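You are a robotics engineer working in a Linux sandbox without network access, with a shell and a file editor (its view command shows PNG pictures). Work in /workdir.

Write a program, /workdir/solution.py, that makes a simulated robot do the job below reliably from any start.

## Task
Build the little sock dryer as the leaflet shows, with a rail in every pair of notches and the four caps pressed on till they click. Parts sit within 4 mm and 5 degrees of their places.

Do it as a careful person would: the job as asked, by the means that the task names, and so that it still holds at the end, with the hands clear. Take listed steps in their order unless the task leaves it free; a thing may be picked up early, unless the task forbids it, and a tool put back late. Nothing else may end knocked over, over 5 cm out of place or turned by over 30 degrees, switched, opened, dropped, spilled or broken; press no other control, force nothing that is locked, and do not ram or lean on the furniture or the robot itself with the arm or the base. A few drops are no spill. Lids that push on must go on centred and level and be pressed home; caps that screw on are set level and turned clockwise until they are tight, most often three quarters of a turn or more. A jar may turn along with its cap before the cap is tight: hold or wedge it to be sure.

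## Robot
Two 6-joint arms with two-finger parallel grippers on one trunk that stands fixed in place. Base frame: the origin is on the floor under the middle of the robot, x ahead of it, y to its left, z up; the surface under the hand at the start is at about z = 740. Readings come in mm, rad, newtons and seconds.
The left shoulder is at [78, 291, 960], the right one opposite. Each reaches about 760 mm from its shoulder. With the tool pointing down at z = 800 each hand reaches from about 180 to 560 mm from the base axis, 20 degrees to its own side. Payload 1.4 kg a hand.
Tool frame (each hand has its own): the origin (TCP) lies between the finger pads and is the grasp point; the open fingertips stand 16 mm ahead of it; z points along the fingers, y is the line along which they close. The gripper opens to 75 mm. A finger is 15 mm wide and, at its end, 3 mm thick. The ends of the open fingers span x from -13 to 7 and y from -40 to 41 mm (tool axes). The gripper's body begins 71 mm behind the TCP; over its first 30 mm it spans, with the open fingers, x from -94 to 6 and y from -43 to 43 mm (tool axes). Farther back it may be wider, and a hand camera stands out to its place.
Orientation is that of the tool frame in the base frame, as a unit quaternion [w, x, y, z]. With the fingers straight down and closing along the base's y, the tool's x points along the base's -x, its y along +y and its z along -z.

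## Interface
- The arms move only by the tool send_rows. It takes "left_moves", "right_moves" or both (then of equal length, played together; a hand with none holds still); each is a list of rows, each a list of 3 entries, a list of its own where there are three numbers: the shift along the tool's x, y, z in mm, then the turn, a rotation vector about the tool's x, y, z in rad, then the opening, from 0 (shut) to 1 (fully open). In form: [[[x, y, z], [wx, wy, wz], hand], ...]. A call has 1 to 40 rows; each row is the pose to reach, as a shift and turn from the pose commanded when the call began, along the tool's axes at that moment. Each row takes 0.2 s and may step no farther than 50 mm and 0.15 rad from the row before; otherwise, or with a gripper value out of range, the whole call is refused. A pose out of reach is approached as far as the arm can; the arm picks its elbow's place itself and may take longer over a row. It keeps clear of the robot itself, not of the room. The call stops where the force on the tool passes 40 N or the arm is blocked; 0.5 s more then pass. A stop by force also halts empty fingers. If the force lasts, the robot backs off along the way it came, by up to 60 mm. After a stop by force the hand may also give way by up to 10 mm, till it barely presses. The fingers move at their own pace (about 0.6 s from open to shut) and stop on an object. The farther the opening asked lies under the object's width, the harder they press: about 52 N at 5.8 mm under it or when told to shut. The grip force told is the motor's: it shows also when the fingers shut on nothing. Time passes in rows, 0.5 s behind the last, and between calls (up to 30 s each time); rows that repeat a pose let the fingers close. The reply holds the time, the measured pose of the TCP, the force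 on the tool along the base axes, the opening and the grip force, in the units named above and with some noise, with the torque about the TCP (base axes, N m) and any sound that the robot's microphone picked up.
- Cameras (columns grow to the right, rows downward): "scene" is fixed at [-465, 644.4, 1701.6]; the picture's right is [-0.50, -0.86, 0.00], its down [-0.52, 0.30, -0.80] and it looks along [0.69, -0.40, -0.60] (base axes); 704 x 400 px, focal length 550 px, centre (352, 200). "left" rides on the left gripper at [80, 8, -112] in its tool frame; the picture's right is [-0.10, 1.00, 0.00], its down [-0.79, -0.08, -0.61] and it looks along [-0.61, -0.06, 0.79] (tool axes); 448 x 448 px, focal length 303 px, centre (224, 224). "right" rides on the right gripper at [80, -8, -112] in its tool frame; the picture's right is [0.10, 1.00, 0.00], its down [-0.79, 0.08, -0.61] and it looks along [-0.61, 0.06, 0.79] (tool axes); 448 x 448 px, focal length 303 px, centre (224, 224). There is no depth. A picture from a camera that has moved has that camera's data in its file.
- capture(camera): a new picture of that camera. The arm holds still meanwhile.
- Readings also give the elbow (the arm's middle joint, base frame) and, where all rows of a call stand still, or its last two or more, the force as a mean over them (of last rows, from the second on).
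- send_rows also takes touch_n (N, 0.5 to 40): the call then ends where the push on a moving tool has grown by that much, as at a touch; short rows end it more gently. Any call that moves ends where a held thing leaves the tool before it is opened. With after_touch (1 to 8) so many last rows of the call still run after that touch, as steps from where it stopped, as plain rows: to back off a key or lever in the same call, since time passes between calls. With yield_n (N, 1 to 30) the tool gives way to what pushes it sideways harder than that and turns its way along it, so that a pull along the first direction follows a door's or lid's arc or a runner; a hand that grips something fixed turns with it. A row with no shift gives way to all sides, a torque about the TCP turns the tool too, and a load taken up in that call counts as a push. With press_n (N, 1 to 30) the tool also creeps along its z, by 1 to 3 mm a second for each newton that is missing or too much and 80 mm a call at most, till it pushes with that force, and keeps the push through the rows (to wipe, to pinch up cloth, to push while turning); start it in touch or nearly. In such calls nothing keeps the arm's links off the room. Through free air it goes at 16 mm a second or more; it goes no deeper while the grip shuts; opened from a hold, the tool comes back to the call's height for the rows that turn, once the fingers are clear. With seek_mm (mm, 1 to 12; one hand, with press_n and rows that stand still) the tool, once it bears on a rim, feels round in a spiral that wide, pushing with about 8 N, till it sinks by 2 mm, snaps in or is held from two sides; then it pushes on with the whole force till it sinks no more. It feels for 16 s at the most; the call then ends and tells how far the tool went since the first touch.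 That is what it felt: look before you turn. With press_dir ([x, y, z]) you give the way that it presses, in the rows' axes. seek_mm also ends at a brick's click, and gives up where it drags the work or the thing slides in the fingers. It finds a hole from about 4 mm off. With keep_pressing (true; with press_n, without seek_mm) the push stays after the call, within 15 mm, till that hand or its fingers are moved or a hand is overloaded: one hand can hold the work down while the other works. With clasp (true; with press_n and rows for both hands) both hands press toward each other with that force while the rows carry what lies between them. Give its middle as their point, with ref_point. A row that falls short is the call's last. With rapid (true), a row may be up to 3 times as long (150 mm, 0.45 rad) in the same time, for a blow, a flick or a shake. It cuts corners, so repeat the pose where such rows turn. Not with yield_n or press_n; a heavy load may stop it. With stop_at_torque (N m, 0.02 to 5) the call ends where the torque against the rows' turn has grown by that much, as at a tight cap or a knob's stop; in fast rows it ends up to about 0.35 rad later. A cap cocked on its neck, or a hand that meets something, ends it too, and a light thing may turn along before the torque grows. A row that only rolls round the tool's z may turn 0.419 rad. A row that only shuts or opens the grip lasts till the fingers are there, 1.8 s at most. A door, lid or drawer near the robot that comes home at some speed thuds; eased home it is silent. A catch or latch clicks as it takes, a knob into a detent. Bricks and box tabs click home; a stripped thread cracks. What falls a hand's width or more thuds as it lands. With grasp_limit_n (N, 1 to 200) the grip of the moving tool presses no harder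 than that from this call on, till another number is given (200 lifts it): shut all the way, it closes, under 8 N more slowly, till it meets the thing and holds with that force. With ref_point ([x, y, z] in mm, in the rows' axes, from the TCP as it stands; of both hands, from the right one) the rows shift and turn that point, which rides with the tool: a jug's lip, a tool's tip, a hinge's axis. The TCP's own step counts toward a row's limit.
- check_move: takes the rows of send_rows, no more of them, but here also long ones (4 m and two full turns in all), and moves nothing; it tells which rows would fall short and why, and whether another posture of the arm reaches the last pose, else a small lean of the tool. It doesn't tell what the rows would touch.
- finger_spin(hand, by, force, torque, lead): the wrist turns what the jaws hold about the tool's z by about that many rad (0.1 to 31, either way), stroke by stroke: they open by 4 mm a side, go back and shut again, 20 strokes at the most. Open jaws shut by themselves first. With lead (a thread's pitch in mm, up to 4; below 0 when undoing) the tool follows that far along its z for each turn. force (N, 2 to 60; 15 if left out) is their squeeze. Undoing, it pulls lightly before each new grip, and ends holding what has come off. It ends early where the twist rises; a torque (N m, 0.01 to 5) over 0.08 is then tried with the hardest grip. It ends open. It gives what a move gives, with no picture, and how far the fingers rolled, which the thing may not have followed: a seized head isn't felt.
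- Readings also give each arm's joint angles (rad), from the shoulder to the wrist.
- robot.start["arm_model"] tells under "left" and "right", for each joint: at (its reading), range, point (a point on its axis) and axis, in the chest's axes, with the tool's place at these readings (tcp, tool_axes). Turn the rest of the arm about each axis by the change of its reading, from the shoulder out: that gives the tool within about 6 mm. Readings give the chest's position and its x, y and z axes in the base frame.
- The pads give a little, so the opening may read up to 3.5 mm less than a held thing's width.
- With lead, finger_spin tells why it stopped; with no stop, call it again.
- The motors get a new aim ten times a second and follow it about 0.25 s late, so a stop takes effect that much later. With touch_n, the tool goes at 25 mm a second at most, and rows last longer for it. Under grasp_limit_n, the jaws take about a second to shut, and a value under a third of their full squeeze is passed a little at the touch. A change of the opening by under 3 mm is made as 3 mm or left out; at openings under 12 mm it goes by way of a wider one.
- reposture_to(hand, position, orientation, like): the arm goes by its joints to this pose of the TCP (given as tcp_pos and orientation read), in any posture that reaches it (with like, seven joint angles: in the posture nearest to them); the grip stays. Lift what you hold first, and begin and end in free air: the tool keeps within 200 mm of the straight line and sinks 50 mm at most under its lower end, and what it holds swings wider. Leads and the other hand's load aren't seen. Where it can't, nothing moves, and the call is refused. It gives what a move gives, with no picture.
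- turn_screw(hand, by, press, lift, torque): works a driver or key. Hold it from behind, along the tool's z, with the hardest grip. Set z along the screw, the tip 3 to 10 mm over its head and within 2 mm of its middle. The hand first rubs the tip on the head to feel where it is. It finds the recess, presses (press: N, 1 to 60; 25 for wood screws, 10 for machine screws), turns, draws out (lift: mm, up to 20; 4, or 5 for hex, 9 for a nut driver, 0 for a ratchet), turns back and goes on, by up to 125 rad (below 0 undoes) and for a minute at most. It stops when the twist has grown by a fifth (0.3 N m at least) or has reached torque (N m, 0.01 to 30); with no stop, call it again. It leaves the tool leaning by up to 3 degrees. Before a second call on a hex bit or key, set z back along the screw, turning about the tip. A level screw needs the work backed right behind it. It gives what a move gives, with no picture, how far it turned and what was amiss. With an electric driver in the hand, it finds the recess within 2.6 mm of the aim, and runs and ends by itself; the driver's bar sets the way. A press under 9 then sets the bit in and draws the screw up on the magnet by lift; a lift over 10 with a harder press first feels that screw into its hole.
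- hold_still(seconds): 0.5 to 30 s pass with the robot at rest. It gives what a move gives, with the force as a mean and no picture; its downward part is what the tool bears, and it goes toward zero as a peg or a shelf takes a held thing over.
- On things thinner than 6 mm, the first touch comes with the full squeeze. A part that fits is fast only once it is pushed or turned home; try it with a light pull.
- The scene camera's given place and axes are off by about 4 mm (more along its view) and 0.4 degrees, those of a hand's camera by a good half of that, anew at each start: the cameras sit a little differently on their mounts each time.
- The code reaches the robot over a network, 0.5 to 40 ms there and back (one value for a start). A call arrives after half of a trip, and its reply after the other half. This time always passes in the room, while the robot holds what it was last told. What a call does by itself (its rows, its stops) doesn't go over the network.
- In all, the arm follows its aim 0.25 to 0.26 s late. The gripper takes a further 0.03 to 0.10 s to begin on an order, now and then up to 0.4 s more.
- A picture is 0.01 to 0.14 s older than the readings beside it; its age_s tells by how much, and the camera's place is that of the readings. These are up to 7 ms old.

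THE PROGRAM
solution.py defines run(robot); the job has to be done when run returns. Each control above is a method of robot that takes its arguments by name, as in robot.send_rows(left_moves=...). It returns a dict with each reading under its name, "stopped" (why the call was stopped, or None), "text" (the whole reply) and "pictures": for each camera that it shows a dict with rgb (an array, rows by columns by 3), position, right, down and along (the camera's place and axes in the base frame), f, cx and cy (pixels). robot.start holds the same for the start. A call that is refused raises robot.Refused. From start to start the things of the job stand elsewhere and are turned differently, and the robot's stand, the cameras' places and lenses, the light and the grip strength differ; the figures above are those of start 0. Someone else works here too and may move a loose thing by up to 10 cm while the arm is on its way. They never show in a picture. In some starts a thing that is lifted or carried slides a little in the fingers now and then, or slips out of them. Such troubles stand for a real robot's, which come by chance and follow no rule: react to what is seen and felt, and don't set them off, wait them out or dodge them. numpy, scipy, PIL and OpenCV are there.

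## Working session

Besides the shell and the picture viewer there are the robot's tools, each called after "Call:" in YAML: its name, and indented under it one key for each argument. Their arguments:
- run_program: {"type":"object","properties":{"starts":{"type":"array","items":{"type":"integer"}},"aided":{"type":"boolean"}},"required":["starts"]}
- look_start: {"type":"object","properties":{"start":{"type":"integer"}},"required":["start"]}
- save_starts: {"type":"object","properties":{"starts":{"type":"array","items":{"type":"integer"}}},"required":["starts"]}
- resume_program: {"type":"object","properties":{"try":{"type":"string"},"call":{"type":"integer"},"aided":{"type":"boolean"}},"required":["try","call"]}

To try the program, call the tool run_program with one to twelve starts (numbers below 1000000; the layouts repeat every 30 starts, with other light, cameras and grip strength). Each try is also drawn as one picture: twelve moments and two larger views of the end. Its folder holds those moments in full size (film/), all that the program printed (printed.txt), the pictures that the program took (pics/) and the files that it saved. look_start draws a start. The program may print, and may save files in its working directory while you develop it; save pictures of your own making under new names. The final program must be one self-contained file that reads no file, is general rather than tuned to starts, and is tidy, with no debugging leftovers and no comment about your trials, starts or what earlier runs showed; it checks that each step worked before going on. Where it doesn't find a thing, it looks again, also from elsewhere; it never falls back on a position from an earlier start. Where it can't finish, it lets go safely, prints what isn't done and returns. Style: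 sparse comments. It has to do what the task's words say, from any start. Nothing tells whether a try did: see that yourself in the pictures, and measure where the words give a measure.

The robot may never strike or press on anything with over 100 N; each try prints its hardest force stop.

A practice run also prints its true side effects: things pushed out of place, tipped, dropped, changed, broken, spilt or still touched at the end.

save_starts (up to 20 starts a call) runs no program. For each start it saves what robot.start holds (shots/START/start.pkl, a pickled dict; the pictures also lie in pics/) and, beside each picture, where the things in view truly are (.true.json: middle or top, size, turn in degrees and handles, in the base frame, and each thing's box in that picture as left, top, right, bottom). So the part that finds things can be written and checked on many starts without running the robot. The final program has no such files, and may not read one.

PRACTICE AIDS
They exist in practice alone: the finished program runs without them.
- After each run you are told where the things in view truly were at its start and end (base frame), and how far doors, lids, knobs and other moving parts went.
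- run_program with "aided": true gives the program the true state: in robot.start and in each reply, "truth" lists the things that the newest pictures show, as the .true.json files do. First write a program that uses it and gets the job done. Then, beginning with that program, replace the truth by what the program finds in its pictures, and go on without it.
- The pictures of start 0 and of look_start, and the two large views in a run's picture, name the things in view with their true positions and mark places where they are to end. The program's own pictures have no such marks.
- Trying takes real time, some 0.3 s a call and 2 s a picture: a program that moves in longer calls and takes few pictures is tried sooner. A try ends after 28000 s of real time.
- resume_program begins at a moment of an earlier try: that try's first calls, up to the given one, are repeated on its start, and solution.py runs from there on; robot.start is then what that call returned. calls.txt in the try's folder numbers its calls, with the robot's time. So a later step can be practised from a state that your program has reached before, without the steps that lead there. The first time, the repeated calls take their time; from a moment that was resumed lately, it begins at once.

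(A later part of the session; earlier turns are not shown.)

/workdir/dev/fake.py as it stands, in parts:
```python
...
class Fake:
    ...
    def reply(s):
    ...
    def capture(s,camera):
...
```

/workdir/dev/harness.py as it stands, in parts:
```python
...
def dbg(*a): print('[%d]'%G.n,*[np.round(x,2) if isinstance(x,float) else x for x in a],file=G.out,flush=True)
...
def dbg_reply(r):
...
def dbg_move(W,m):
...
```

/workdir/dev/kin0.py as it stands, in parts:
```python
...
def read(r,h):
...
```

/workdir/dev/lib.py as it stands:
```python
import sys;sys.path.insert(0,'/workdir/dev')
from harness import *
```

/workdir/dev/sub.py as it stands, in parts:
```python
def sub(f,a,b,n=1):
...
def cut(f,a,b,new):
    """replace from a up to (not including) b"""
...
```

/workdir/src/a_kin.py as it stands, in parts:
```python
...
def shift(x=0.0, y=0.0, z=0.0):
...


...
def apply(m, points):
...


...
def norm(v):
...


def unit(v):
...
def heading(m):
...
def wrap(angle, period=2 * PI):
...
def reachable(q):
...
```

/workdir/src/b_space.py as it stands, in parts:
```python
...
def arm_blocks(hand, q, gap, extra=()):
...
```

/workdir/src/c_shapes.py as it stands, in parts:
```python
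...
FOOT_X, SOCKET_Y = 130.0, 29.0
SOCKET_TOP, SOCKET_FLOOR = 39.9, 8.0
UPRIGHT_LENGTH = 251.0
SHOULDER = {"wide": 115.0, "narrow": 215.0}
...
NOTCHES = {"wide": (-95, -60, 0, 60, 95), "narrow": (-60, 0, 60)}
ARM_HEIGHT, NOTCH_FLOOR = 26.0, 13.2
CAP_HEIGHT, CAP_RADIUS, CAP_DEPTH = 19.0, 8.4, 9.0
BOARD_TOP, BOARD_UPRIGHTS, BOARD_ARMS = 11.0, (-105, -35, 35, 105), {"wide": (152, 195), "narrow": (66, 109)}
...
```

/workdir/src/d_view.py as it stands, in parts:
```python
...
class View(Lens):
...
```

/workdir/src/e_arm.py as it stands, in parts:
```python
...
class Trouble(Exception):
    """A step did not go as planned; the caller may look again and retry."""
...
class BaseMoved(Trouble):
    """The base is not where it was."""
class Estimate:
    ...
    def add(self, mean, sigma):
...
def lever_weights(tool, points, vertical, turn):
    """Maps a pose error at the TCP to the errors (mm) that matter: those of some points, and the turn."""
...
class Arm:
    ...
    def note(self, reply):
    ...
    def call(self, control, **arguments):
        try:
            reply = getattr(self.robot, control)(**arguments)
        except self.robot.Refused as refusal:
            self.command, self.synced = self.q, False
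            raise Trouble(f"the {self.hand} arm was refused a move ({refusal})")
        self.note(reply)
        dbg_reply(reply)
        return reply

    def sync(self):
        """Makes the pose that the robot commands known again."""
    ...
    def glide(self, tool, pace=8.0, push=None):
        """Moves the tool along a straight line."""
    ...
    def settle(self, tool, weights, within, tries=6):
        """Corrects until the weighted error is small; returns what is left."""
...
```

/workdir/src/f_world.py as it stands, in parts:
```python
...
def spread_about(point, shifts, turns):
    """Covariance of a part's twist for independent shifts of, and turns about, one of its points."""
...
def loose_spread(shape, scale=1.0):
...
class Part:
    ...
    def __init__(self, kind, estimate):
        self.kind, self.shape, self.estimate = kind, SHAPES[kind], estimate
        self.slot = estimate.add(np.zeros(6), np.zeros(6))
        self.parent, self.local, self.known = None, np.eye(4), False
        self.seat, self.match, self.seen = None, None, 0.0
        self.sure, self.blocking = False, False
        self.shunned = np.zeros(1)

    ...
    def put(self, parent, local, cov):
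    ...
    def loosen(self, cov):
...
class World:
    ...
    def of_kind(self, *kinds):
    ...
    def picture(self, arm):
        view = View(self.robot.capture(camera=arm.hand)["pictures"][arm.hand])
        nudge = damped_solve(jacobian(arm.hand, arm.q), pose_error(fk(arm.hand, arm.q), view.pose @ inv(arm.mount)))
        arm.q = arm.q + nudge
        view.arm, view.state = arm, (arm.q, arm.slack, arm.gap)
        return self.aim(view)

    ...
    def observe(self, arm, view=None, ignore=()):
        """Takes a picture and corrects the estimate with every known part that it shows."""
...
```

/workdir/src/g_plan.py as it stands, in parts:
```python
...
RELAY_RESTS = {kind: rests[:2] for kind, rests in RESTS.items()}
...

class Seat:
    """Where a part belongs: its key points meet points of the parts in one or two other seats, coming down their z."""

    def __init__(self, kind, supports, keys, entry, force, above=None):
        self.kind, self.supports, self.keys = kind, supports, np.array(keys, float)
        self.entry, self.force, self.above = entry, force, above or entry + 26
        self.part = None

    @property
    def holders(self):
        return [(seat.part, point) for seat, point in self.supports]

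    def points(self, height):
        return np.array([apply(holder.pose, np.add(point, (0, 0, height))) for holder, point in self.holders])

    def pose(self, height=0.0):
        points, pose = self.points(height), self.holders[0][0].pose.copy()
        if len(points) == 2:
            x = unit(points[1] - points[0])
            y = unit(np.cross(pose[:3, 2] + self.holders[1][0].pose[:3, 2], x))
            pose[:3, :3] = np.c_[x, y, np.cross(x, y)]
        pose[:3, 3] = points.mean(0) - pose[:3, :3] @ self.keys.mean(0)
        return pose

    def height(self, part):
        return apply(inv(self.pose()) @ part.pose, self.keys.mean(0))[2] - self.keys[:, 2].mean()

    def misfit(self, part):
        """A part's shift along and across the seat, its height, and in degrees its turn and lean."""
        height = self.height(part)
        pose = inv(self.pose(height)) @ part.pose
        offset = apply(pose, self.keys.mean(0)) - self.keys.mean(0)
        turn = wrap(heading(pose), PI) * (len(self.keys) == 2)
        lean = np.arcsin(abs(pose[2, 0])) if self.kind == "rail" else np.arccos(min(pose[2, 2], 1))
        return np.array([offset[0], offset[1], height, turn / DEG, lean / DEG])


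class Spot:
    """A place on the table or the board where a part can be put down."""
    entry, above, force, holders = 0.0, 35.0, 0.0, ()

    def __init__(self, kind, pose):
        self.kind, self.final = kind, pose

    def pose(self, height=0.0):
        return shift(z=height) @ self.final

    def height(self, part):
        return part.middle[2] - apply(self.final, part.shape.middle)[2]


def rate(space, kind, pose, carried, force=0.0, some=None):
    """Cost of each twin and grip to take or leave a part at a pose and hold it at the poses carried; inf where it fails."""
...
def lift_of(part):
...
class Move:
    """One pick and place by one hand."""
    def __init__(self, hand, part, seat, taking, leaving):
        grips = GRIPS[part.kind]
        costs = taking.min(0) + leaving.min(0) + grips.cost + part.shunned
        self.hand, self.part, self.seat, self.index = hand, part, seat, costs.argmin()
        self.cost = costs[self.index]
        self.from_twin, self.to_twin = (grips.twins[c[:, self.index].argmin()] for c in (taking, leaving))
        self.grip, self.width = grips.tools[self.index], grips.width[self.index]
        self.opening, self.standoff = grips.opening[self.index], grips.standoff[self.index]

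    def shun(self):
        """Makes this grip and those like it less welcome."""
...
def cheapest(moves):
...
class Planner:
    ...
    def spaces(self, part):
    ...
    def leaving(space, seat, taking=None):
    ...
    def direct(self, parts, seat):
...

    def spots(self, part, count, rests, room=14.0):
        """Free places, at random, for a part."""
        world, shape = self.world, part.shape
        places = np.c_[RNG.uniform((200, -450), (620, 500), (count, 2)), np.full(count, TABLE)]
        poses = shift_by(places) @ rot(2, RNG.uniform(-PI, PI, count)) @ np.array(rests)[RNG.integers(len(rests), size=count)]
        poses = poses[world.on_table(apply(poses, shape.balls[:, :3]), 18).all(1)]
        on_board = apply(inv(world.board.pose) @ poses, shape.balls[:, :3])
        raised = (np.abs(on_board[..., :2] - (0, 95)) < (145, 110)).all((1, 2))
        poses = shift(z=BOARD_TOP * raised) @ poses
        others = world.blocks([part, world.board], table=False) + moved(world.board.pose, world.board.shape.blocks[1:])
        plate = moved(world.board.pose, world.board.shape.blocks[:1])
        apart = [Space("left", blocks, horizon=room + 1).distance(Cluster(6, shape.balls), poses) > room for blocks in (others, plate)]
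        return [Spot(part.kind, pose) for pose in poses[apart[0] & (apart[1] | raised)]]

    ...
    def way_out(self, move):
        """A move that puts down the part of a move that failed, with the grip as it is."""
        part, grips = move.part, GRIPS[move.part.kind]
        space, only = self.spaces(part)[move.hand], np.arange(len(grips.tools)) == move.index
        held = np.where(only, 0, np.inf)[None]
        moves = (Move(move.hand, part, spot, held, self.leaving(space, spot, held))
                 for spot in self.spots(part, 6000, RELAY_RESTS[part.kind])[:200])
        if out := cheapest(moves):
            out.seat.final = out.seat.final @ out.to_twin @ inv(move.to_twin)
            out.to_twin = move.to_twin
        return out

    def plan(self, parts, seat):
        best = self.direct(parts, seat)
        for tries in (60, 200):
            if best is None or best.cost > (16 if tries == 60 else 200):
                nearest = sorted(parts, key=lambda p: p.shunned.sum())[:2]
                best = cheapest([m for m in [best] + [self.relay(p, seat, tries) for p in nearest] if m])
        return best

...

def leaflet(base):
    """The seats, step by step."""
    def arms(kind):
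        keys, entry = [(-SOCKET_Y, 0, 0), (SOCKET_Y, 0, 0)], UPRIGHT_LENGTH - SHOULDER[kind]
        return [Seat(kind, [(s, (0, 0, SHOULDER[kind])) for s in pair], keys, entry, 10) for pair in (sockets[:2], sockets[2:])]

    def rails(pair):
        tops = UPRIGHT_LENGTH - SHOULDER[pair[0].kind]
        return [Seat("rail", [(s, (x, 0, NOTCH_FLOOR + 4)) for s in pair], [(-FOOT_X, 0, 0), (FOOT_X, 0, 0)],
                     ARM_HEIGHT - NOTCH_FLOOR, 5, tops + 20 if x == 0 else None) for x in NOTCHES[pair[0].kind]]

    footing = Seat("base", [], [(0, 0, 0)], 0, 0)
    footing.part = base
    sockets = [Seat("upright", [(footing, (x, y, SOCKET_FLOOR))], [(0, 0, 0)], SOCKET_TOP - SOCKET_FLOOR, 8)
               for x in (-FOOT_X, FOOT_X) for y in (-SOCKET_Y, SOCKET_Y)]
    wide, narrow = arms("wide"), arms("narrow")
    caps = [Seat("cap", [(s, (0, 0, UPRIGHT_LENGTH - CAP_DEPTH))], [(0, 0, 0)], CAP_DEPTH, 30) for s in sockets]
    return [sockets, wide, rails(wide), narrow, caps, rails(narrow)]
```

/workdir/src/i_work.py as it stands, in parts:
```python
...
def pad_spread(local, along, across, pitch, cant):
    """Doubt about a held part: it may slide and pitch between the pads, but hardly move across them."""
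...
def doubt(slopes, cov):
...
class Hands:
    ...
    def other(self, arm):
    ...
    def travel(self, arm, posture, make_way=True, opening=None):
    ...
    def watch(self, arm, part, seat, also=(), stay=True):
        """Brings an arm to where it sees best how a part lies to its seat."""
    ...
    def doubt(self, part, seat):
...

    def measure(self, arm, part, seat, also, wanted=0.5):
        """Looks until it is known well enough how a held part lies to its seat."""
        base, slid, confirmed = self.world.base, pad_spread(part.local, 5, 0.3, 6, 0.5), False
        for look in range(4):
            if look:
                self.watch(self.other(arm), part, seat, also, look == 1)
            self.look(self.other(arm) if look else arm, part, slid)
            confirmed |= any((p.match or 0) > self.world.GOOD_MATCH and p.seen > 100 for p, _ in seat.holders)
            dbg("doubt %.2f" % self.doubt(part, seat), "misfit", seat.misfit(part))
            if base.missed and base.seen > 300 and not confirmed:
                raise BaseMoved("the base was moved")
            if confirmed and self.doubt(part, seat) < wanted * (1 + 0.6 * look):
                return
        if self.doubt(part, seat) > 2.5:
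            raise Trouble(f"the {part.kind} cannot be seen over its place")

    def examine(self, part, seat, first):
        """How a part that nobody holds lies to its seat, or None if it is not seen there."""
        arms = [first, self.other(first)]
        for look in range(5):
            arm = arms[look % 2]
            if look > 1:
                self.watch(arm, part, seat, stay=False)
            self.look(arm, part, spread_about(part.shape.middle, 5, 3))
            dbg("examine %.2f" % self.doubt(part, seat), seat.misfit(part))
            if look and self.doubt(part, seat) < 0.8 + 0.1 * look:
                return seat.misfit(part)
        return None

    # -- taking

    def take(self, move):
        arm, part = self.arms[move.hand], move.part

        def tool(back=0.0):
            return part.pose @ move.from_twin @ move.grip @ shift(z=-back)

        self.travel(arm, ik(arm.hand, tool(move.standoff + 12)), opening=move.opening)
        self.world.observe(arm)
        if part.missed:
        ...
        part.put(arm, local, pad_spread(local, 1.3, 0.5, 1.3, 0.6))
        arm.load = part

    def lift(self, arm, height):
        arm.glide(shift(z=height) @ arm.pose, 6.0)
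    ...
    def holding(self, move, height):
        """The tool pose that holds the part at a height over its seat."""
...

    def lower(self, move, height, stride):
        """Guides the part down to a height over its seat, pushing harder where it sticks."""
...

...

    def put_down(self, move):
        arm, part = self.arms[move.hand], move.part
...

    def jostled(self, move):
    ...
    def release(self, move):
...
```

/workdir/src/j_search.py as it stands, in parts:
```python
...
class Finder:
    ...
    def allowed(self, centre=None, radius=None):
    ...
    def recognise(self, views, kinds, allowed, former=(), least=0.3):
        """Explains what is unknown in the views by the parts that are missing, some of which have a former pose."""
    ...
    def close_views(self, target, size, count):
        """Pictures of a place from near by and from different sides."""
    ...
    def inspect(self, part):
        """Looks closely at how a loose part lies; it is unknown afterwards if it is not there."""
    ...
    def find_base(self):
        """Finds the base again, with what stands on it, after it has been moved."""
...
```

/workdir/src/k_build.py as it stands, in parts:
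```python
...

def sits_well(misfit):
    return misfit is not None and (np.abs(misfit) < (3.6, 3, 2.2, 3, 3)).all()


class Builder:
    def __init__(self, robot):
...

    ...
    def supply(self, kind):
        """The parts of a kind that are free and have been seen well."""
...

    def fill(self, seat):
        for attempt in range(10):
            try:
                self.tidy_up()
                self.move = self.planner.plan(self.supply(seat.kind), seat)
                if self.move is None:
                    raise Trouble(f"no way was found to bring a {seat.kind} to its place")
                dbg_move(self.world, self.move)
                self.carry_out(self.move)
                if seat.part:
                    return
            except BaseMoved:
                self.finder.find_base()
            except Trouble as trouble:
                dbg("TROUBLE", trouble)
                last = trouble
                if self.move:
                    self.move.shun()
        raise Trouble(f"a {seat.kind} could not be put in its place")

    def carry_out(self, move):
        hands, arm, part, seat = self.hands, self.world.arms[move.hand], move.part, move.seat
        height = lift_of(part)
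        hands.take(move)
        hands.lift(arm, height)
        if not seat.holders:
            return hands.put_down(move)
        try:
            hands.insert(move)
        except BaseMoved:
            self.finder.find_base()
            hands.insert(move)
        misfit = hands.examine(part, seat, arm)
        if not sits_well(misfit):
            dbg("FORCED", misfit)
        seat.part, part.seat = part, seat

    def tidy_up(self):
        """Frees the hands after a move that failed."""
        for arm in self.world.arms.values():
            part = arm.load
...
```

```bash
cd /workdir; cat src/h_find.py src/j_search.py; cat dev/sub.py
```

```text
# ---------------------------------------------------------------- finding things in pictures

STOCK = {"board": [("upright", shift(x, 0, BOARD_TOP)) for x in BOARD_UPRIGHTS]
         + [(kind, shift(0, y, BOARD_TOP)) for kind, rows in BOARD_ARMS.items() for y in rows],
         "tray": [("rail", shift(0, y, TRAY_RAIL_Z)) for y in TRAY_RAILS], "base": []}
HALO = {"base": 14, "board": 12, "tray": 12, "upright": 8, "rail": 7, "wide": 15, "narrow": 15, "cap": 9}


class Probes:
    """Pairs of points, in and beside a resting thing, that should differ in colour."""

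    def __init__(self, kind, rest):
        self.kind, self.rest = kind, rest
        around, pairs = rot(2, degrees(0, 315, 45))[:, :3, 0], []
        for name, pose in [(kind, rest)] + [piece for piece in STOCK.get(kind, []) if piece[0] != "upright"]:
            shape = SHAPES[name]
            depths = [(shape.balls[:, :3] @ s.normals.T - s.offsets).max(1) for s in shape.solids]
            colours = np.array([s.colour for s in shape.solids])[np.argmin(depths, 0)]
            inside = np.repeat(apply(pose, shape.balls[:, :3]), len(around), 0)
            outside = inside + ((shape.balls[:, 3, None, None] + HALO[name]) * around).reshape(-1, 3)
            apart = Space("left", moved(pose, shape.blocks)).distance(Cluster(6, [0, 0, 0, 0]), shift_by(outside), len(ROBOT_BLOCKS))
            pairs.append(np.c_[inside, outside, np.repeat(colours, len(around))][apart > HALO[name] - 2.5])
        pairs = np.vstack(pairs)
        pairs = np.vstack([RNG.permutation(pairs[pairs[:, 6] == colour])[:40] for colour in (BLUE, WHITE, WOOD)])
        self.inside, self.outside, self.colour = pairs[:, :3], pairs[:, 3:6], pairs[:, 6].astype(int)
        self.main = self.colour.min()
        self.centre = apply(rest, SHAPES[kind].middle)


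PROBES = {kind: [Probes(kind, rest) for rest in RESTS.get(kind, [np.eye(4)])] for kind in HALO}


class Clues:
    """The colours of a view, where it shows the table and none of the known things."""

    def __init__(self, view, scene):
        self.view = view
        v, u = np.mgrid[0.5:view.rgb.shape[0]:2, 0.5:view.rgb.shape[1]:2]
        points = self.ground(np.c_[u.ravel(), v.ravel()], TABLE)
        self.points = apply(inv(view.pose), points).reshape(u.shape + (3,))
        self.open = (self.points[..., 2] > 30) & (norm(points[:, :2] - (400, 100)) < 800).reshape(u.shape)
        self.cover(view.screens + scene)

    def cover(self, scene):
        view = self.view
        self.open[self.open] = ~Lens(view.pose, view.f, view.centre).hidden(self.points[self.open], scene)
        self.free = cv2.erode(cv2.resize(self.open.astype(np.float32), view.rgb.shape[1::-1]), np.ones((5, 5)), borderValue=0)
        self.images = {blur: np.dstack([view.blurred(blur)[..., :3], self.free]) for blur in (0.8, 1.5, 2.5)}

    def ground(self, uv, height):
        rays = np.c_[(uv - self.view.centre) / self.view.f, np.ones(len(uv))] @ self.view.pose[:3, :3].T
        eye = self.view.pose[:3, 3]
        return eye + rays * ((height - eye[2]) / np.minimum(rays[:, 2], -0.01))[:, None]

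    def marks(self, colour):
        """Pixels that stand out in a colour."""
        layer = self.view.blurred(0.8)[..., colour]
        return np.argwhere((layer > 0.5) & (layer - self.view.blurred(6)[..., colour] > 0.2) & (self.free > 0.5))[:, ::-1]

    def likeness(self, probes, places, blur):
        places, pair = inv(self.view.pose) @ places, np.arange(len(probes.colour))
        a, b = (sample(self.images[blur], self.view.pixels(apply(places, p))) for p in (probes.inside, probes.outside))
        own, beside = a[:, pair, probes.colour], b[:, pair, probes.colour]
        return (a[..., 3] * (np.clip(own - beside, -0.3, 1) * b[..., 3] - 0.4 * np.clip(0.7 - own, 0, 1))).mean(1)


def hunt(probes, clues, allowed, count=5000):
    """The likeliest pose of a resting thing among the clues, and how well it stands out."""
    seeds = []
    for clue in clues:
        marks = clue.marks(probes.main)
        if len(marks):
            anchors = RNG.choice(probes.inside[probes.colour == probes.main], 4 * len(marks))
            points = clue.ground(np.tile(marks, (4, 1)), TABLE + anchors[:, 2])
            seeds.append(np.c_[points, anchors][allowed(points)])
    if not sum(map(len, seeds)):
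        return None, 0.0
    seeds = RNG.choice(np.vstack(seeds), count)
    places = shift_by(seeds[:, :3]) @ rot(2, RNG.uniform(-PI, PI, count)) @ shift_by(-seeds[:, 3:])
    size, loose = max(SHAPES[probes.kind].size, 40), probes.kind not in STOCK
    for spread, blur in ((14, 2.5), (9, 2.5), (6, 2.5), (4, 1.5), (2.5, 1.5), (1.5, 0.8), (0, 0.8)):
        scores = sum(clue.likeness(probes, places, blur) for clue in clues)
        tops = apply(places, probes.inside)[..., 2] - TABLE - probes.inside[:, 2]
        scores -= 0.02 * np.maximum(-tops.min(1), 0) + 0.002 * np.abs(tops).max(1) + ~allowed(apply(places, probes.centre))
        best = np.argsort(-scores)[:int(3 * spread) + 1]
        places, score = places[best], scores[best[0]]
        steps = RNG.normal(size=(1200, 6)) * spread * np.array([1, 1, 0.4 * loose, 0, 0.4 * loose / size, 1 / size])
        steps[:len(places)] = 0
        places = np.resize(places, (1200, 4, 4)) @ shift_by(probes.centre) @ twist(steps) @ shift_by(-probes.centre)
    return places[0] @ probes.rest, score


def table_edge(clues, sample_at, across):
    """How near to the robot the table is seen to come."""
    xs = np.arange(150.0, 500, 5)
    points = np.stack(np.broadcast_arrays(xs[:, None], np.linspace(*across, 60), TABLE), -1)
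    votes = np.zeros((2, len(xs)))
    for clue in clues:
        logs = np.log(cv2.GaussianBlur(clue.view.rgb.astype(np.float32), (0, 0), 1.5) + 8)
        image = np.dstack([logs - logs.mean(2, keepdims=True), clue.free])
        own, all_over = (sample(image, clue.view.pixels(apply(inv(clue.view.pose), p))) for p in (sample_at[None], points))
        own = own[own[..., 3] > 0.9]
        if len(own) > 8:
            seen = all_over[..., 3] > 0.9
            votes += (seen & (norm(all_over[..., :3] - np.median(own[:, :3], 0)) < 0.07)).sum(1), seen.sum(1)
    dbg("edge", np.round(votes[0] / (votes[1] + 1), 1)[::2])
    off = np.flatnonzero(votes[0] < 0.6 * votes[1] + 3)
    return xs[off[off < np.argmax(votes[0])].max(initial=0)] + 8
# ---------------------------------------------------------------- looking for things

def overviews(hand):
    """High postures from which a hand's camera sees its side of the table."""
    far, near = (-0.22, -0.02, -0.08), (-0.3, 0.25, -0.08)
    return [np.array([yaw * SIDE[hand], *pitches, 0, 0]) for yaw, pitches in ((0.2, far), (0.1, near), (-0.55, near), (-0.5, far))]


class Finder:
    def __init__(self, hands):
        self.hands, self.world = hands, hands.world

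    def clues(self, views):
        scene = self.world.scene(self.world.of_kind("board", "tray"))
        return [Clues(view, scene) for view in views]

    def tour(self, stray):
        views = []
        for arm in self.hands.free_arms():
            for posture in overviews(arm.hand):
                posture = posture + stray * RNG.uniform(-1, 1, 6) * (0.3, 0, 0, 0, 0.1, 0.5)
                if self.hands.space(arm, gap=75.0).clearance(posture)[0] < 20:
                    continue
                self.hands.travel(arm, posture, opening=75.0)
                views.append(self.world.picture(arm))
            self.hands.park(arm)
        return views

    def survey(self):
        """Learns the arms' faults from the base, then finds the holders, their stock and what lies loose."""
        world = self.world
        for attempt in range(3):
            views = self.tour(attempt > 0)
            if (world.base.known or self.anchor(views)) and all(p.known or self.add_holder(p, views) for p in (world.tray, world.board)):
                break
        else:
            raise Trouble("the base, the board or the tray was not found")
        for view in views:
            world.review(view, [world.base])
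        for part in [p for p in world.parts if p.known and p.parent is not None and p.kind != "upright"]:
            _, share, length = fit(part.shape, part.pose, spread_about(part.shape.middle, 1, 0.3), views, world.scene([part]), 100)
            dbg("stock", part.kind, share, length)
            part.known = part.sure = share > 0.4
        around = apply(world.base.pose, np.c_[np.linspace(-80, 80, 20), np.resize([-45, 45], 20), np.zeros(20)])
        world.front_edge = table_edge([Clues(v, world.scene()) for v in views], around, (world.board.middle[1], world.tray.middle[1]))
        self.recognise(views, ["wide", "narrow", "upright", "rail"], self.allowed())
        self.recognise(views, ["cap"], self.allowed())

    def anchor(self, views):
        world, base = self.world, self.world.base
        found = [(*hunt(PROBES["base"][0], [clues], self.allowed(), 3000), clues.view) for clues in self.clues(views)]
        dbg("anchor", np.array([f[1] for f in found]) * 100)
        found = sorted([f for f in found if f[1] > 0.4], key=lambda f: -f[1])
        if not found:
            return False
        base.put(None, found[0][0], spread_about((0, 0, 0), (30, 30, 0.1), (0.02, 0.02, 5)))
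        matches = [world.review(view) and (base.match or 0) for _, _, view in found]
        dbg("anchor matches", np.array(matches) * 100)
        base.known = max(matches) > world.GOOD_MATCH
        return base.known

    def add_holder(self, holder, views):
        world = self.world
        for view in views:
            with view.arm.as_at(view):
                world.aim(view)
        pose, score = hunt(PROBES[holder.kind][0], self.clues(views), self.allowed(), 8000)
        flat = spread_about(holder.shape.middle, (4, 4, 0.1), (0.02, 0.02, 1))
        dbg("holder", holder.kind, score, pose[:3, 3], heading(pose) / DEG)
        if score < 0.7:
            return False
        holder.put(None, pose, flat)
        for kind, local in STOCK[holder.kind]:
            play = {"upright": (0.3, 0.4), "rail": ((2, 0.5, 0.5), 0.1)}.get(kind, ((1, 1, 0.3), (0.1, 0.1, 0.5)))
            part = next(p for p in world.of_kind(kind) if not p.known)
            part.put(holder, local, spread_about((0, 0, 15), *play))
            part.sure = True
        return True

    def allowed(self, centre=None, radius=None):
        def test(points):
            local = apply(inv(self.world.board.pose), points)
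            inside = np.any([(np.abs(local - pose[:3, 3]) < half)[:, :2].all(1) for pose, half, _, _ in SURROUNDINGS], 0)
            return ~(inside & self.world.board.known) & (points[:, 0] > 165) & (centre is None or norm(points[:, :2] - centre[:2]) < radius)
        return test

    def recognise(self, views, kinds, allowed, former=(), least=0.3):
        """Explains what is unknown in the views by the parts that are missing, some of which have a former pose."""
        world, clues = self.world, self.clues(views)
        while missing := {p.kind: p for p in world.of_kind(*kinds) + list(former) if not p.known}:
            guesses = [(p, p.pose, scale) for p in former if not p.known for scale in (0.5, 2)]
            for kind, part in missing.items():
                hunts = [hunt(probes, clues, allowed) for probes in PROBES[kind]]
                guesses += [(part, pose, 0.4) for pose, score in hunts if score > max(0.3, 0.6 * max(s for _, s in hunts))]
            fits = [(*fit(p.shape, pose, loose_spread(p.shape, scale), views, world.scene()), p) for p, pose, scale in guesses]
            dbg_fits(fits)
            fits = [(pose, share - 0.03 * max(TABLE - 2 - apply(pose, p.shape.corners)[:, 2].min(), 0), length, p)
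                    for pose, share, length, p in fits]
            fits = [f for f in fits if f[1] > least and f[2] > 50]
            if not fits:
                break
            pose, _, _, part = max(fits, key=lambda f: f[1] ** 2 * f[2])
            part.put(None, pose, loose_spread(part.shape))
            part.sure = False
            for clue in clues:
                clue.cover([(pose, part.shape)])

    def close_views(self, target, size, count):
        """Pictures of a place from near by and from different sides."""
        hands, views, taken = self.hands, [], [np.array([0, 0, -1.0])]
        scene = self.world.scene(self.world.of_kind("board", "tray"))
        for arm in sorted(hands.free_arms(), key=lambda arm: norm(ROOT[arm.hand] - target)):
            postures = hands.viewpoints(arm, target, 130 + size, 220 + 1.3 * size, count=12000)[:40]
            cameras = fk(arm.hand, postures) @ arm.mount
            rays = unit(cameras[:, :3, 3] - target)
            merit = -np.abs(rays[:, 2] - 0.75) - [Lens(c, arm.f, arm.centre).hidden(apply(inv(c), target[None]), scene)[0] for c in cameras]
            for _ in range(min(4, len(postures))):
                if len(views) == count:
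                    return views
                apart = np.minimum(np.arccos(np.clip(rays @ np.transpose(taken), -1, 1)).min(1), 0.9)
                k = np.argmax(merit + apart - Space.stride(arm.posture, postures) / 5000)
                taken.append(rays[k])
                try:
                    hands.travel(arm, postures[k], opening=75.0)
                    views.append(self.world.observe(arm))
                except Trouble:
                    continue
        return views

    def inspect(self, part):
        """Looks closely at how a loose part lies; it is unknown afterwards if it is not there."""
        world, middle = self.world, part.middle
        part.known, part.blocking = False, True
        views = self.close_views(middle, part.shape.size, 3)
        part.blocking = False
        for radius in (25 + 0.3 * part.shape.size, 150):
            if views and not part.known:
                self.recognise(views, [], self.allowed(middle, radius), [part], 0.5)
        if part.known:
            for view in views:
                world.review(view)
            part.sure = True

    def search(self, kind):
        """Looks over the whole table for the missing parts of a kind."""
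        views = [self.world.review(view) for view in self.tour(True)]
        self.recognise(views, [kind], self.allowed())

    def find_base(self):
        """Finds the base again, with what stands on it, after it has been moved."""
        world, base = self.world, self.world.base
        former = base.pose
        for attempt in range(3):
            views = self.tour(True) if attempt else self.close_views(base.middle, 250, 2)
            clues = [Clues(view, world.scene([p for p in world.parts if base in (p, p.parent)] + [world.board, world.tray])) for view in views]
            pose, score = hunt(PROBES["base"][0], clues, self.allowed(base.middle, 200))
            if score > 0.5:
                base.put(None, pose @ rot(2, PI * (pose[:3, 0] @ former[:3, 0] < 0)), spread_about((0, 0, 0), (4, 4, 0.1), (0.02, 0.02, 1.5)))
                if max(world.review(view) and (base.match or 0) for view in views) > world.GOOD_MATCH:
                    return
        raise Trouble("the base is not to be found")
def sub(f,a,b,n=1):
    f='/workdir/src/'+f if '/' not in f else f
    s=open(f).read();assert a in s,(f,a);open(f,'w').write(s.replace(a,b) if n==0 else s.replace(a,b,n))
def cut(f,a,b,new):
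    """replace from a up to (not including) b"""
    f='/workdir/src/'+f if '/' not in f else f
    s=open(f).read();i=s.index(a);j=len(s) if b is None else s.index(b,i+1);open(f,'w').write(s[:i]+new+s[j:])
```

```bash
cd /workdir; cat > /tmp/e1.py <<'E'
exec(open('/workdir/dev/sub.py').read())
cut('g_plan.py','class Seat:','class Spot:','''class Seat:
    """Where a part belongs: its key points meet points of the parts in one or two other seats, coming down their z.
    Gates are the heights over the seat at which it has to be lined up to get on."""

    def __init__(self, kind, supports, keys, gates, force, above=None):
        self.kind, self.supports, self.keys = kind, supports, np.array(keys, float)
        self.gates, self.force, self.above = gates, force, above or gates[0] + 26
        self.part = None

    @property
    def holders(self):
        return [(seat.part, point) for seat, point in self.supports]

    def points(self, height):
        return np.array([apply(holder.pose, np.add(point, (0, 0, height))) for holder, point in self.holders])

    def pose(self, height=0.0):
        points, pose = self.points(height), self.holders[0][0].pose.copy()
        if len(points) == 2:
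            x = unit(points[1] - points[0])
            y = unit(np.cross(pose[:3, 2] + self.holders[1][0].pose[:3, 2], x))
            pose[:3, :3] = np.c_[x, y, np.cross(x, y)]
        pose[:3, 3] = points.mean(0) - pose[:3, :3] @ self.keys.mean(0)
        return pose

    def offsets(self, part):
        return apply(inv(self.pose()) @ part.pose, self.keys) - self.keys

    def height(self, part):
        return self.offsets(part)[:, 2].mean()

    def top(self, part):
        return self.offsets(part)[:, 2].max()

    def entered(self, part):
        """Whether a part is past the first gate."""
        upright = self.kind == "rail" or part.pose[2, 2] > 0.97
        return upright and (norm(self.offsets(part)[:, :2]) < 5.5).all() and -7 < self.top(part) < self.gates[0] - 3

    def holds(self, part):
        return self.entered(part) and (part.clicked if self.kind == "cap" else self.top(part) < 5)


''')
sub('g_plan.py','entry, above, force, holders = 0.0, 35.0, 0.0, ()','above, force, holders = 35.0, 0.0, ()')
sub('g_plan.py','''        self.opening, self.standoff = grips.opening[self.index], grips.standoff[self.index]
''','''        self.opening, self.standoff = grips.opening[self.index], grips.standoff[self.index]
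        self.origin = part.pose
''')
sub('g_plan.py','''    def spots(self, part, count''','''    def regrip(self, part, seat):
        """The move that takes hold of a part that has entered its seat but is not home."""
        moves = []
        for hand, space in self.spaces(part).items():
            costs = rate(space, part.kind, part.pose, [shift(z=12) @ part.pose, seat.pose()], 2 * seat.force)
            moves.append(Move(hand, part, seat, costs, costs))
        return cheapest(moves)

    def spots(self, part, count''')
sub('g_plan.py','''        moves = (Move(move.hand, part, spot, held, self.leaving(space, spot, held))
                 for spot in self.spots(part, 6000, RELAY_RESTS[part.kind])[:200])
        if out := cheapest(moves):''','''        spots = self.spots(part, 6000, RELAY_RESTS[part.kind])[:200] + [Spot(part.kind, move.origin)] * (part.kind == "rail")
        if out := cheapest(Move(move.hand, part, spot, held, self.leaving(space, spot, held)) for spot in spots):''')
sub('g_plan.py','''        best = self.direct(parts, seat)
''','''        if seat.entered(parts[0]):
            return self.regrip(parts[0], seat)
        best = self.direct(parts, seat)
''')
cut('g_plan.py','def leaflet(base)',None,'''def leaflet(base):
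    """The seats, step by step."""
    def arms(kind):
        keys = [(-SOCKET_Y, 0, 0), (SOCKET_Y, 0, 0)]
        gates = [z - SHOULDER[kind] for z in (UPRIGHT_LENGTH, SHOULDER["narrow"]) if z > SHOULDER[kind]]
        return [Seat(kind, [(s, (0, 0, SHOULDER[kind])) for s in pair], keys, gates, 3) for pair in (sockets[:2], sockets[2:])]

    def rails(pair):
        tops = UPRIGHT_LENGTH - SHOULDER[pair[0].kind]
        return [Seat("rail", [(s, (x, 0, NOTCH_FLOOR + 4)) for s in pair], [(-FOOT_X, 0, 0), (FOOT_X, 0, 0)],
                     [ARM_HEIGHT - NOTCH_FLOOR], 3, tops + 20 if x == 0 else None) for x in NOTCHES[pair[0].kind]]

    footing = Seat("base", [], [(0, 0, 0)], [0], 0)
    footing.part = base
    sockets = [Seat("upright", [(footing, (x, y, SOCKET_FLOOR))], [(0, 0, 0)], [SOCKET_TOP - SOCKET_FLOOR], 8)
               for x in (-FOOT_X, FOOT_X) for y in (-SOCKET_Y, SOCKET_Y)]
    wide, narrow = arms("wide"), arms("narrow")
    caps = [Seat("cap", [(s, (0, 0, UPRIGHT_LENGTH - CAP_DEPTH))], [(0, 0, 0)], [CAP_DEPTH], 28) for s in sockets]
    return [sockets, wide, rails(wide), narrow, caps, rails(narrow)]
''')
sub('c_shapes.py','19.0, 8.4, 9.0','19.0, 8.4, 9.5')

# sounds
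sub('e_arm.py','''        self.note(reply)
        dbg_reply(reply)
''','''        self.note(reply)
        if self.load and any(sound in str(reply.get("heard")) for sound in ("snap", "click")):
            self.load.clicked = True
        dbg_reply(reply)
''')
sub('f_world.py','self.sure, self.blocking = False, False','self.sure, self.blocking, self.clicked = False, False, False')
sub('f_world.py','''        view = View(self.robot.capture(camera=arm.hand)["pictures"][arm.hand])
''','''        view = View(self.robot.capture(camera=arm.hand)["pictures"][arm.hand])
''')

cut('i_work.py','    def measure(self','    # -- taking','''    def measure(self, arm, part, seat, also, wanted=0.5):
        """Looks until it is known well enough how a held part lies to its seat."""
        base, slid, confirmed = self.world.base, pad_spread(part.local, 5, 0.3, 6, 0.5), False
        for look in range(5):
            if look:
                self.watch(self.other(arm), part, seat, also, look == 1)
            self.look(self.other(arm) if look else arm, part, slid)
            confirmed |= any((p.match or 0) > self.world.GOOD_MATCH and p.seen > 100 for p, _ in seat.holders)
            dbg("doubt %.2f" % self.doubt(part, seat), "misfit", seat.misfit(part))
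            if base.missed and base.seen > 300 and not confirmed:
                raise BaseMoved("the base was moved")
            if look and confirmed and self.doubt(part, seat) < wanted * (1 + 0.6 * look):
                return
        if self.doubt(part, seat) > 2.5:
            raise Trouble(f"the {part.kind} cannot be seen over its place")

    def examine(self, part, seat, first):
        """Finds how a part that nobody holds lies in or near its seat; False if it is not seen there."""
        arms, base, misses = [first, self.other(first)], self.world.base, 0
        part.put(base, inv(base.pose) @ seat.pose(), spread_about((0, 0, 0), (2.5, 2.5, 4), (1.5, 1.8, 1)))
        for look in range(6):
            arm = arms[look % 2]
            if look > 1:
                self.watch(arm, part, seat, stay=False)
            self.world.observe(arm)
            misses += part.missed
            dbg("examine %.2f" % self.doubt(part, seat), seat.misfit(part), seat.offsets(part)[:, 2])
            if misses == 3:
                break
            if look and self.doubt(part, seat) < 0.8 + 0.15 * look:
                return True
        return False

''')
cut('i_work.py','    def lower(self','    def put_down','''    def push(self, move, height, force, pace=4.0):
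        """Aims the part at a height over its seat and bears down on it; False if the arm gave up."""
        arm, seat = self.arms[move.hand], move.seat
        give = arm.give(seat.points(height).mean(0), -force * seat.pose()[:3, 2])
        try:
            arm.glide(self.holding(move, height), pace, give)
        except Stopped:
            if arm.gap < move.width - 5:
                raise
            return False
        dbg("push to %.1f F %.0f" % (height, force), seat.misfit(move.part), "f", arm.force)
        return True

    def lower(self, move, height, stride):
        """Guides the part down to a height over its seat, pushing a little where it sticks."""
        part, seat, force = move.part, move.seat, 0.0
        limit = min(seat.force, 8)
        for _ in range(30):
            now = seat.height(part)
            if seat.top(part) < height + 1.5:
                return True
            if not self.push(move, max(now - (stride if force == 0 else 5), height - 1), force):
                break
            if now - seat.height(part) > 1.5:
                force = max(force - 1, 0) * (now - seat.height(part) < 6)
            elif force >= limit:
                break
            else:
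                force = min(1.5 * force + 2, limit)
        return False

    def swept(self, move):
        """The room that the arm takes up while it seats a part and draws back."""
        heights = np.linspace(0, move.seat.gates[0] + 12, 3)
        tools = [self.holding(move, h) for h in heights] + [self.holding(move, 0) @ shift(z=-move.standoff - 20)]
        return [b for q in ik(move.hand, np.array(tools)) if reachable(q) for b in arm_blocks(move.hand, q, move.opening)]

    def bring(self, move):
        arm, part, seat = self.arms[move.hand], move.part, move.seat
        self.travel(arm, ik(arm.hand, self.holding(move, seat.above)))
        if seat.height(part) > seat.gates[0] + 22:
            arm.glide(self.holding(move, seat.gates[0] + 16))
        part.loosen(pad_spread(part.local, 0.7, 0.1, 0.7, 0.1))

    def pass_gate(self, move, gate):
        arm, part, seat = self.arms[move.hand], move.part, move.seat
        for attempt in range(8):
            if not gate + 3 < seat.height(part) < gate + 24:
                arm.glide(self.holding(move, gate + 9), 6.0)
            self.measure(arm, part, seat, self.swept(move))
            hover = shift(*RNG.normal(size=2) * 0.3 * max(attempt - 2, 0)) @ self.holding(move, gate + 5)
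            arm.glide(hover, 4.0)
            left = arm.settle(hover, lever_weights(hover, apply(part.pose, seat.keys), 0.3, 35), 0.8, 8)
            dbg("settle %.2f" % left, seat.misfit(part))
            if self.lower(move, gate - 7.5, 12):
                return
            dbg("STUCK", gate)
            arm.glide(self.holding(move, gate + 10))
            self.jostled(move)
        raise Trouble(f"the {part.kind} does not go in")

    def insert(self, move):
        part, seat = move.part, move.seat
        for gate in seat.gates:
            if seat.top(part) > gate - 3:
                self.pass_gate(move, gate)
        if part.kind == "cap":
            for force in (8, 11, 14, 17, 20, 24, 28):
                if part.clicked or not self.push(move, min(seat.height(part), 2) - 1, force):
                    break
        else:
            self.lower(move, -0.5, 16)
        self.jostled(move)
        self.release(move)

''')
sub('i_work.py','''        arm.load = part

''','''        arm.load = part

''')

cut('j_search.py','    def recognise(self','            for kind, part in missing','''    def recognise(self, views, kinds, allowed, hints=(), least=0.3):
        """Explains what is unknown in the views by the parts that are missing; hints are (part, pose, how vague)."""
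        world, clues = self.world, self.clues(views)
        while missing := {p.kind: p for p in world.of_kind(*kinds) + [hint[0] for hint in hints] if not p.known}:
            guesses = [hint for hint in hints if not hint[0].known]
''')
cut('j_search.py','    def inspect(self','        if part.known:\n            for view','''    def inspect(self, part, poses=()):
        """Looks closely at how a loose part lies, which may be at other poses too; it is unknown afterwards if it is not there."""
        world, middle = self.world, part.middle
        hints = [(part, part.pose, 0.5), (part, part.pose, 2)] + [(part, pose, 1.2) for pose in poses]
        part.known, part.blocking = False, True
        views = self.close_views(middle, part.shape.size, 3)
        part.blocking = False
        for radius in (25 + 0.3 * part.shape.size, 150):
            if views and not part.known:
                self.recognise(views, [], self.allowed(middle, radius), hints, 0.5)
''')

cut('k_build.py','def sits_well','class Builder','''# how far a seated part may lie off its seat: about a point, shifts and turns (degrees)
PLAY = {"upright": ((0, 0, 15), 0.25, (0.35, 0.35, 0.1)), "wide": ((0, 0, 0), (0.8, 0.8, 0.2), (0.6, 0.15, 0.5)),
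        "narrow": ((0, 0, 0), (1.3, 1.3, 0.2), (0.6, 0.15, 0.8)), "rail": ((0, 0, 0), (1.8, 0.7, 0.4), (0.1, 0.1, 0.3)),
        "cap": ((0, 0, 0), 1.2, (1, 1, 0.1))}


''')
cut('k_build.py','    def fill(self','    def tidy_up','''    def fill(self, seat):
        for attempt in range(12):
            try:
                self.tidy_up()
                parts = self.supply(seat.kind)
                astray = [p for p in parts if norm(p.middle - apply(seat.pose(), p.shape.middle)) < seat.gates[0] + 15]
                self.move = self.planner.plan(astray or parts, seat)
                if self.move is None:
                    raise Trouble(f"no way was found to bring a {seat.kind} to its place")
                dbg_move(self.world, self.move)
                self.carry_out(self.move)
                if seat.part:
                    return
            except BaseMoved:
                dbg("TROUBLE base moved")
                self.finder.find_base()
            except Trouble as trouble:
                dbg("TROUBLE", trouble)
                if self.move:
                    self.move.shun()
        raise Trouble(f"a {seat.kind} could not be put in its place")

    def carry_out(self, move):
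        hands, arm, part, seat = self.hands, self.world.arms[move.hand], move.part, move.seat
        height, entered = lift_of(part), seat.holders and seat.entered(part)
        hands.take(move)
        if not entered:
            hands.lift(arm, height)
            if not seat.holders:
                return hands.put_down(move)
            hands.bring(move)
        try:
            hands.insert(move)
        except BaseMoved:
            self.finder.find_base()
            hands.bring(move)
            hands.insert(move)
        self.check(part, seat, arm)

    def check(self, part, seat, arm):
        """Books a part as seated if it is seen to be; else finds out how it lies."""
        base, left_at = self.world.base, part.pose
        if not self.hands.examine(part, seat, arm):
            part.put(None, left_at, loose_spread(part.shape))
            self.finder.inspect(part, [seat.pose(height) for height in np.arange(0, seat.gates[0] + 12, 12)])
        if not (part.known and seat.holds(part)):
            raise Trouble(f"the {part.kind} is not home")
        seat.part, part.seat = part, seat
        part.put(base, inv(base.pose) @ seat.pose(), spread_about(*PLAY[part.kind]))

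''')
open('/workdir/dev/harness.py','a').write('''
def _misfit(self,part):
    h=self.height(part);pose=inv(self.pose(h))@part.pose;o=apply(pose,self.keys.mean(0))-self.keys.mean(0)
    return np.array([o[0],o[1],h,wrap(heading(pose),PI)*(len(self.keys)==2)/DEG,-np.arcsin(pose[2,0])/DEG,np.arcsin(pose[2,1])/DEG*(self.kind!='rail')])
Seat.misfit=_misfit
''')
E
python /tmp/e1.py; cat dev/seed.py | head -5; ls runs/014_start12/ck*; sed -n 1,5p runs/014_start12/calls.txt; grep -c . runs/014_start12/calls.txt; tail -3 runs/014_start12/calls.txt
```

```text
sys.path.insert(0,'/workdir/dev')
from lay import truth
def seed(W,n,caps=True,sd=0):
    T=truth(31 if n%30==1 else n%30);g=lambda k:[t for t in T if k in t['name']];flat=lambda s,t:spread_about([0,0,0],[s,s,.1],[.02,.02,t])
    u=np.array([t['centre'] for t in g('upright')]);u=u[np.argsort(u[:,0])];yaw=np.arctan2(*(u[-1]-u[0])[1::-1]);c=u.mean(0)-[35*(len(u)==3),0,0]
runs/014_start12/ck0078.pkl
runs/014_start12/ck0108.pkl
runs/014_start12/ck0133.pkl
runs/014_start12/ck0160.pkl
runs/014_start12/ck0195.pkl
runs/014_start12/ck0239.pkl
runs/014_start12/ck0274.pkl
1 1.0 s reposture_to
2 2.5 s send_rows
3 5.3 s send_rows
4 6.2 s reposture_to
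5 7.7 s send_rows
293
291 639.2 s capture
292 643.7 s send_rows
293 643.8 s capture
```

```bash
cd /workdir; cat > dev/lint.py <<'E'
# undefined names / unused imports, crude
exec(open('/workdir/dev/lib.py').read())
import ast,builtins,symtable
src=''.join(open(f).read()+'\n' for f in sorted(glob.glob('/workdir/src/[a-y]_*.py')))
def walk(t):
    for s in t.get_symbols():
        if s.is_global() and s.is_referenced() and not hasattr(core,s.get_name()) and not hasattr(builtins,s.get_name()): print('undefined',s.get_name(),'in',t.get_name())
        if t.get_type()=='function' and s.is_local() and not s.is_referenced() and not s.is_parameter() and not any(s.get_name() in c.get_identifiers() for c in t.get_children()) and s.get_name() not in('_','attempt'): print('unused',s.get_name(),'in',t.get_name())
    for c in t.get_children(): walk(c)
walk(symtable.symtable(src,'s','exec'))
T=ast.parse(src);A=[n for n in ast.walk(T) if isinstance(n,ast.Attribute)]
defs={n.name for n in ast.walk(T) if isinstance(n,(ast.FunctionDef,ast.ClassDef))}|{n.attr for n in A if isinstance(n.ctx,ast.Store)}|{n.id for n in ast.walk(T) if isinstance(n,ast.Name) and isinstance(n.ctx,ast.Store)}
known=set().union(*[dir(x) for x in(np,np.ndarray,cv2,RNG,np.linalg,np.random,Rotation,list,dict,str,set,copy)])
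print('attrs?',{n.attr for n in A}-defs-known)
used={n.attr for n in A if isinstance(n.ctx,ast.Load)}|{n.id for n in ast.walk(T) if isinstance(n,ast.Name) and isinstance(n.ctx,ast.Load)}
print('unused',{d for d in defs-used if not d.startswith('_')})
E
python dev/lint.py; (for i in $(seq 1 200); do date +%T; free -m | sed -n 2p; uptime; sleep 60; done > /tmp/mon.txt 2>&1 &)
```

```text
undefined hand in top
undefined y in top
undefined kind in top
undefined rests in top
undefined pitch in top
undefined x in top
undefined rows in top
undefined rest in top
unused x0 in arm_blocks
unused z0 in arm_blocks
unused z1 in arm_blocks
unused layer in pillow
unused y in arm_shape
unused inner in hand_shape
unused rings in fingertips_shape
unused m in block_shape
unused x in block_shape
unused y in block_shape
unused reach in fit
unused level in arm_grips
unused across in arm_grips
unused along in arm_grips
undefined self in top
undefined part in top
unused blocks in spaces
unused keys in arms
unused gates in arms
unused tops in rails
unused point_slopes in misfit_slopes
unused rise in misfit_slopes
unused slopes in watch
unused parts in watch
unused scene in clues
unused local in test
unused scene in close_views
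attrs? {'reduceat', 'capture', 'Refused', 'misfit'}
unused {'Builder', 'build'}
```

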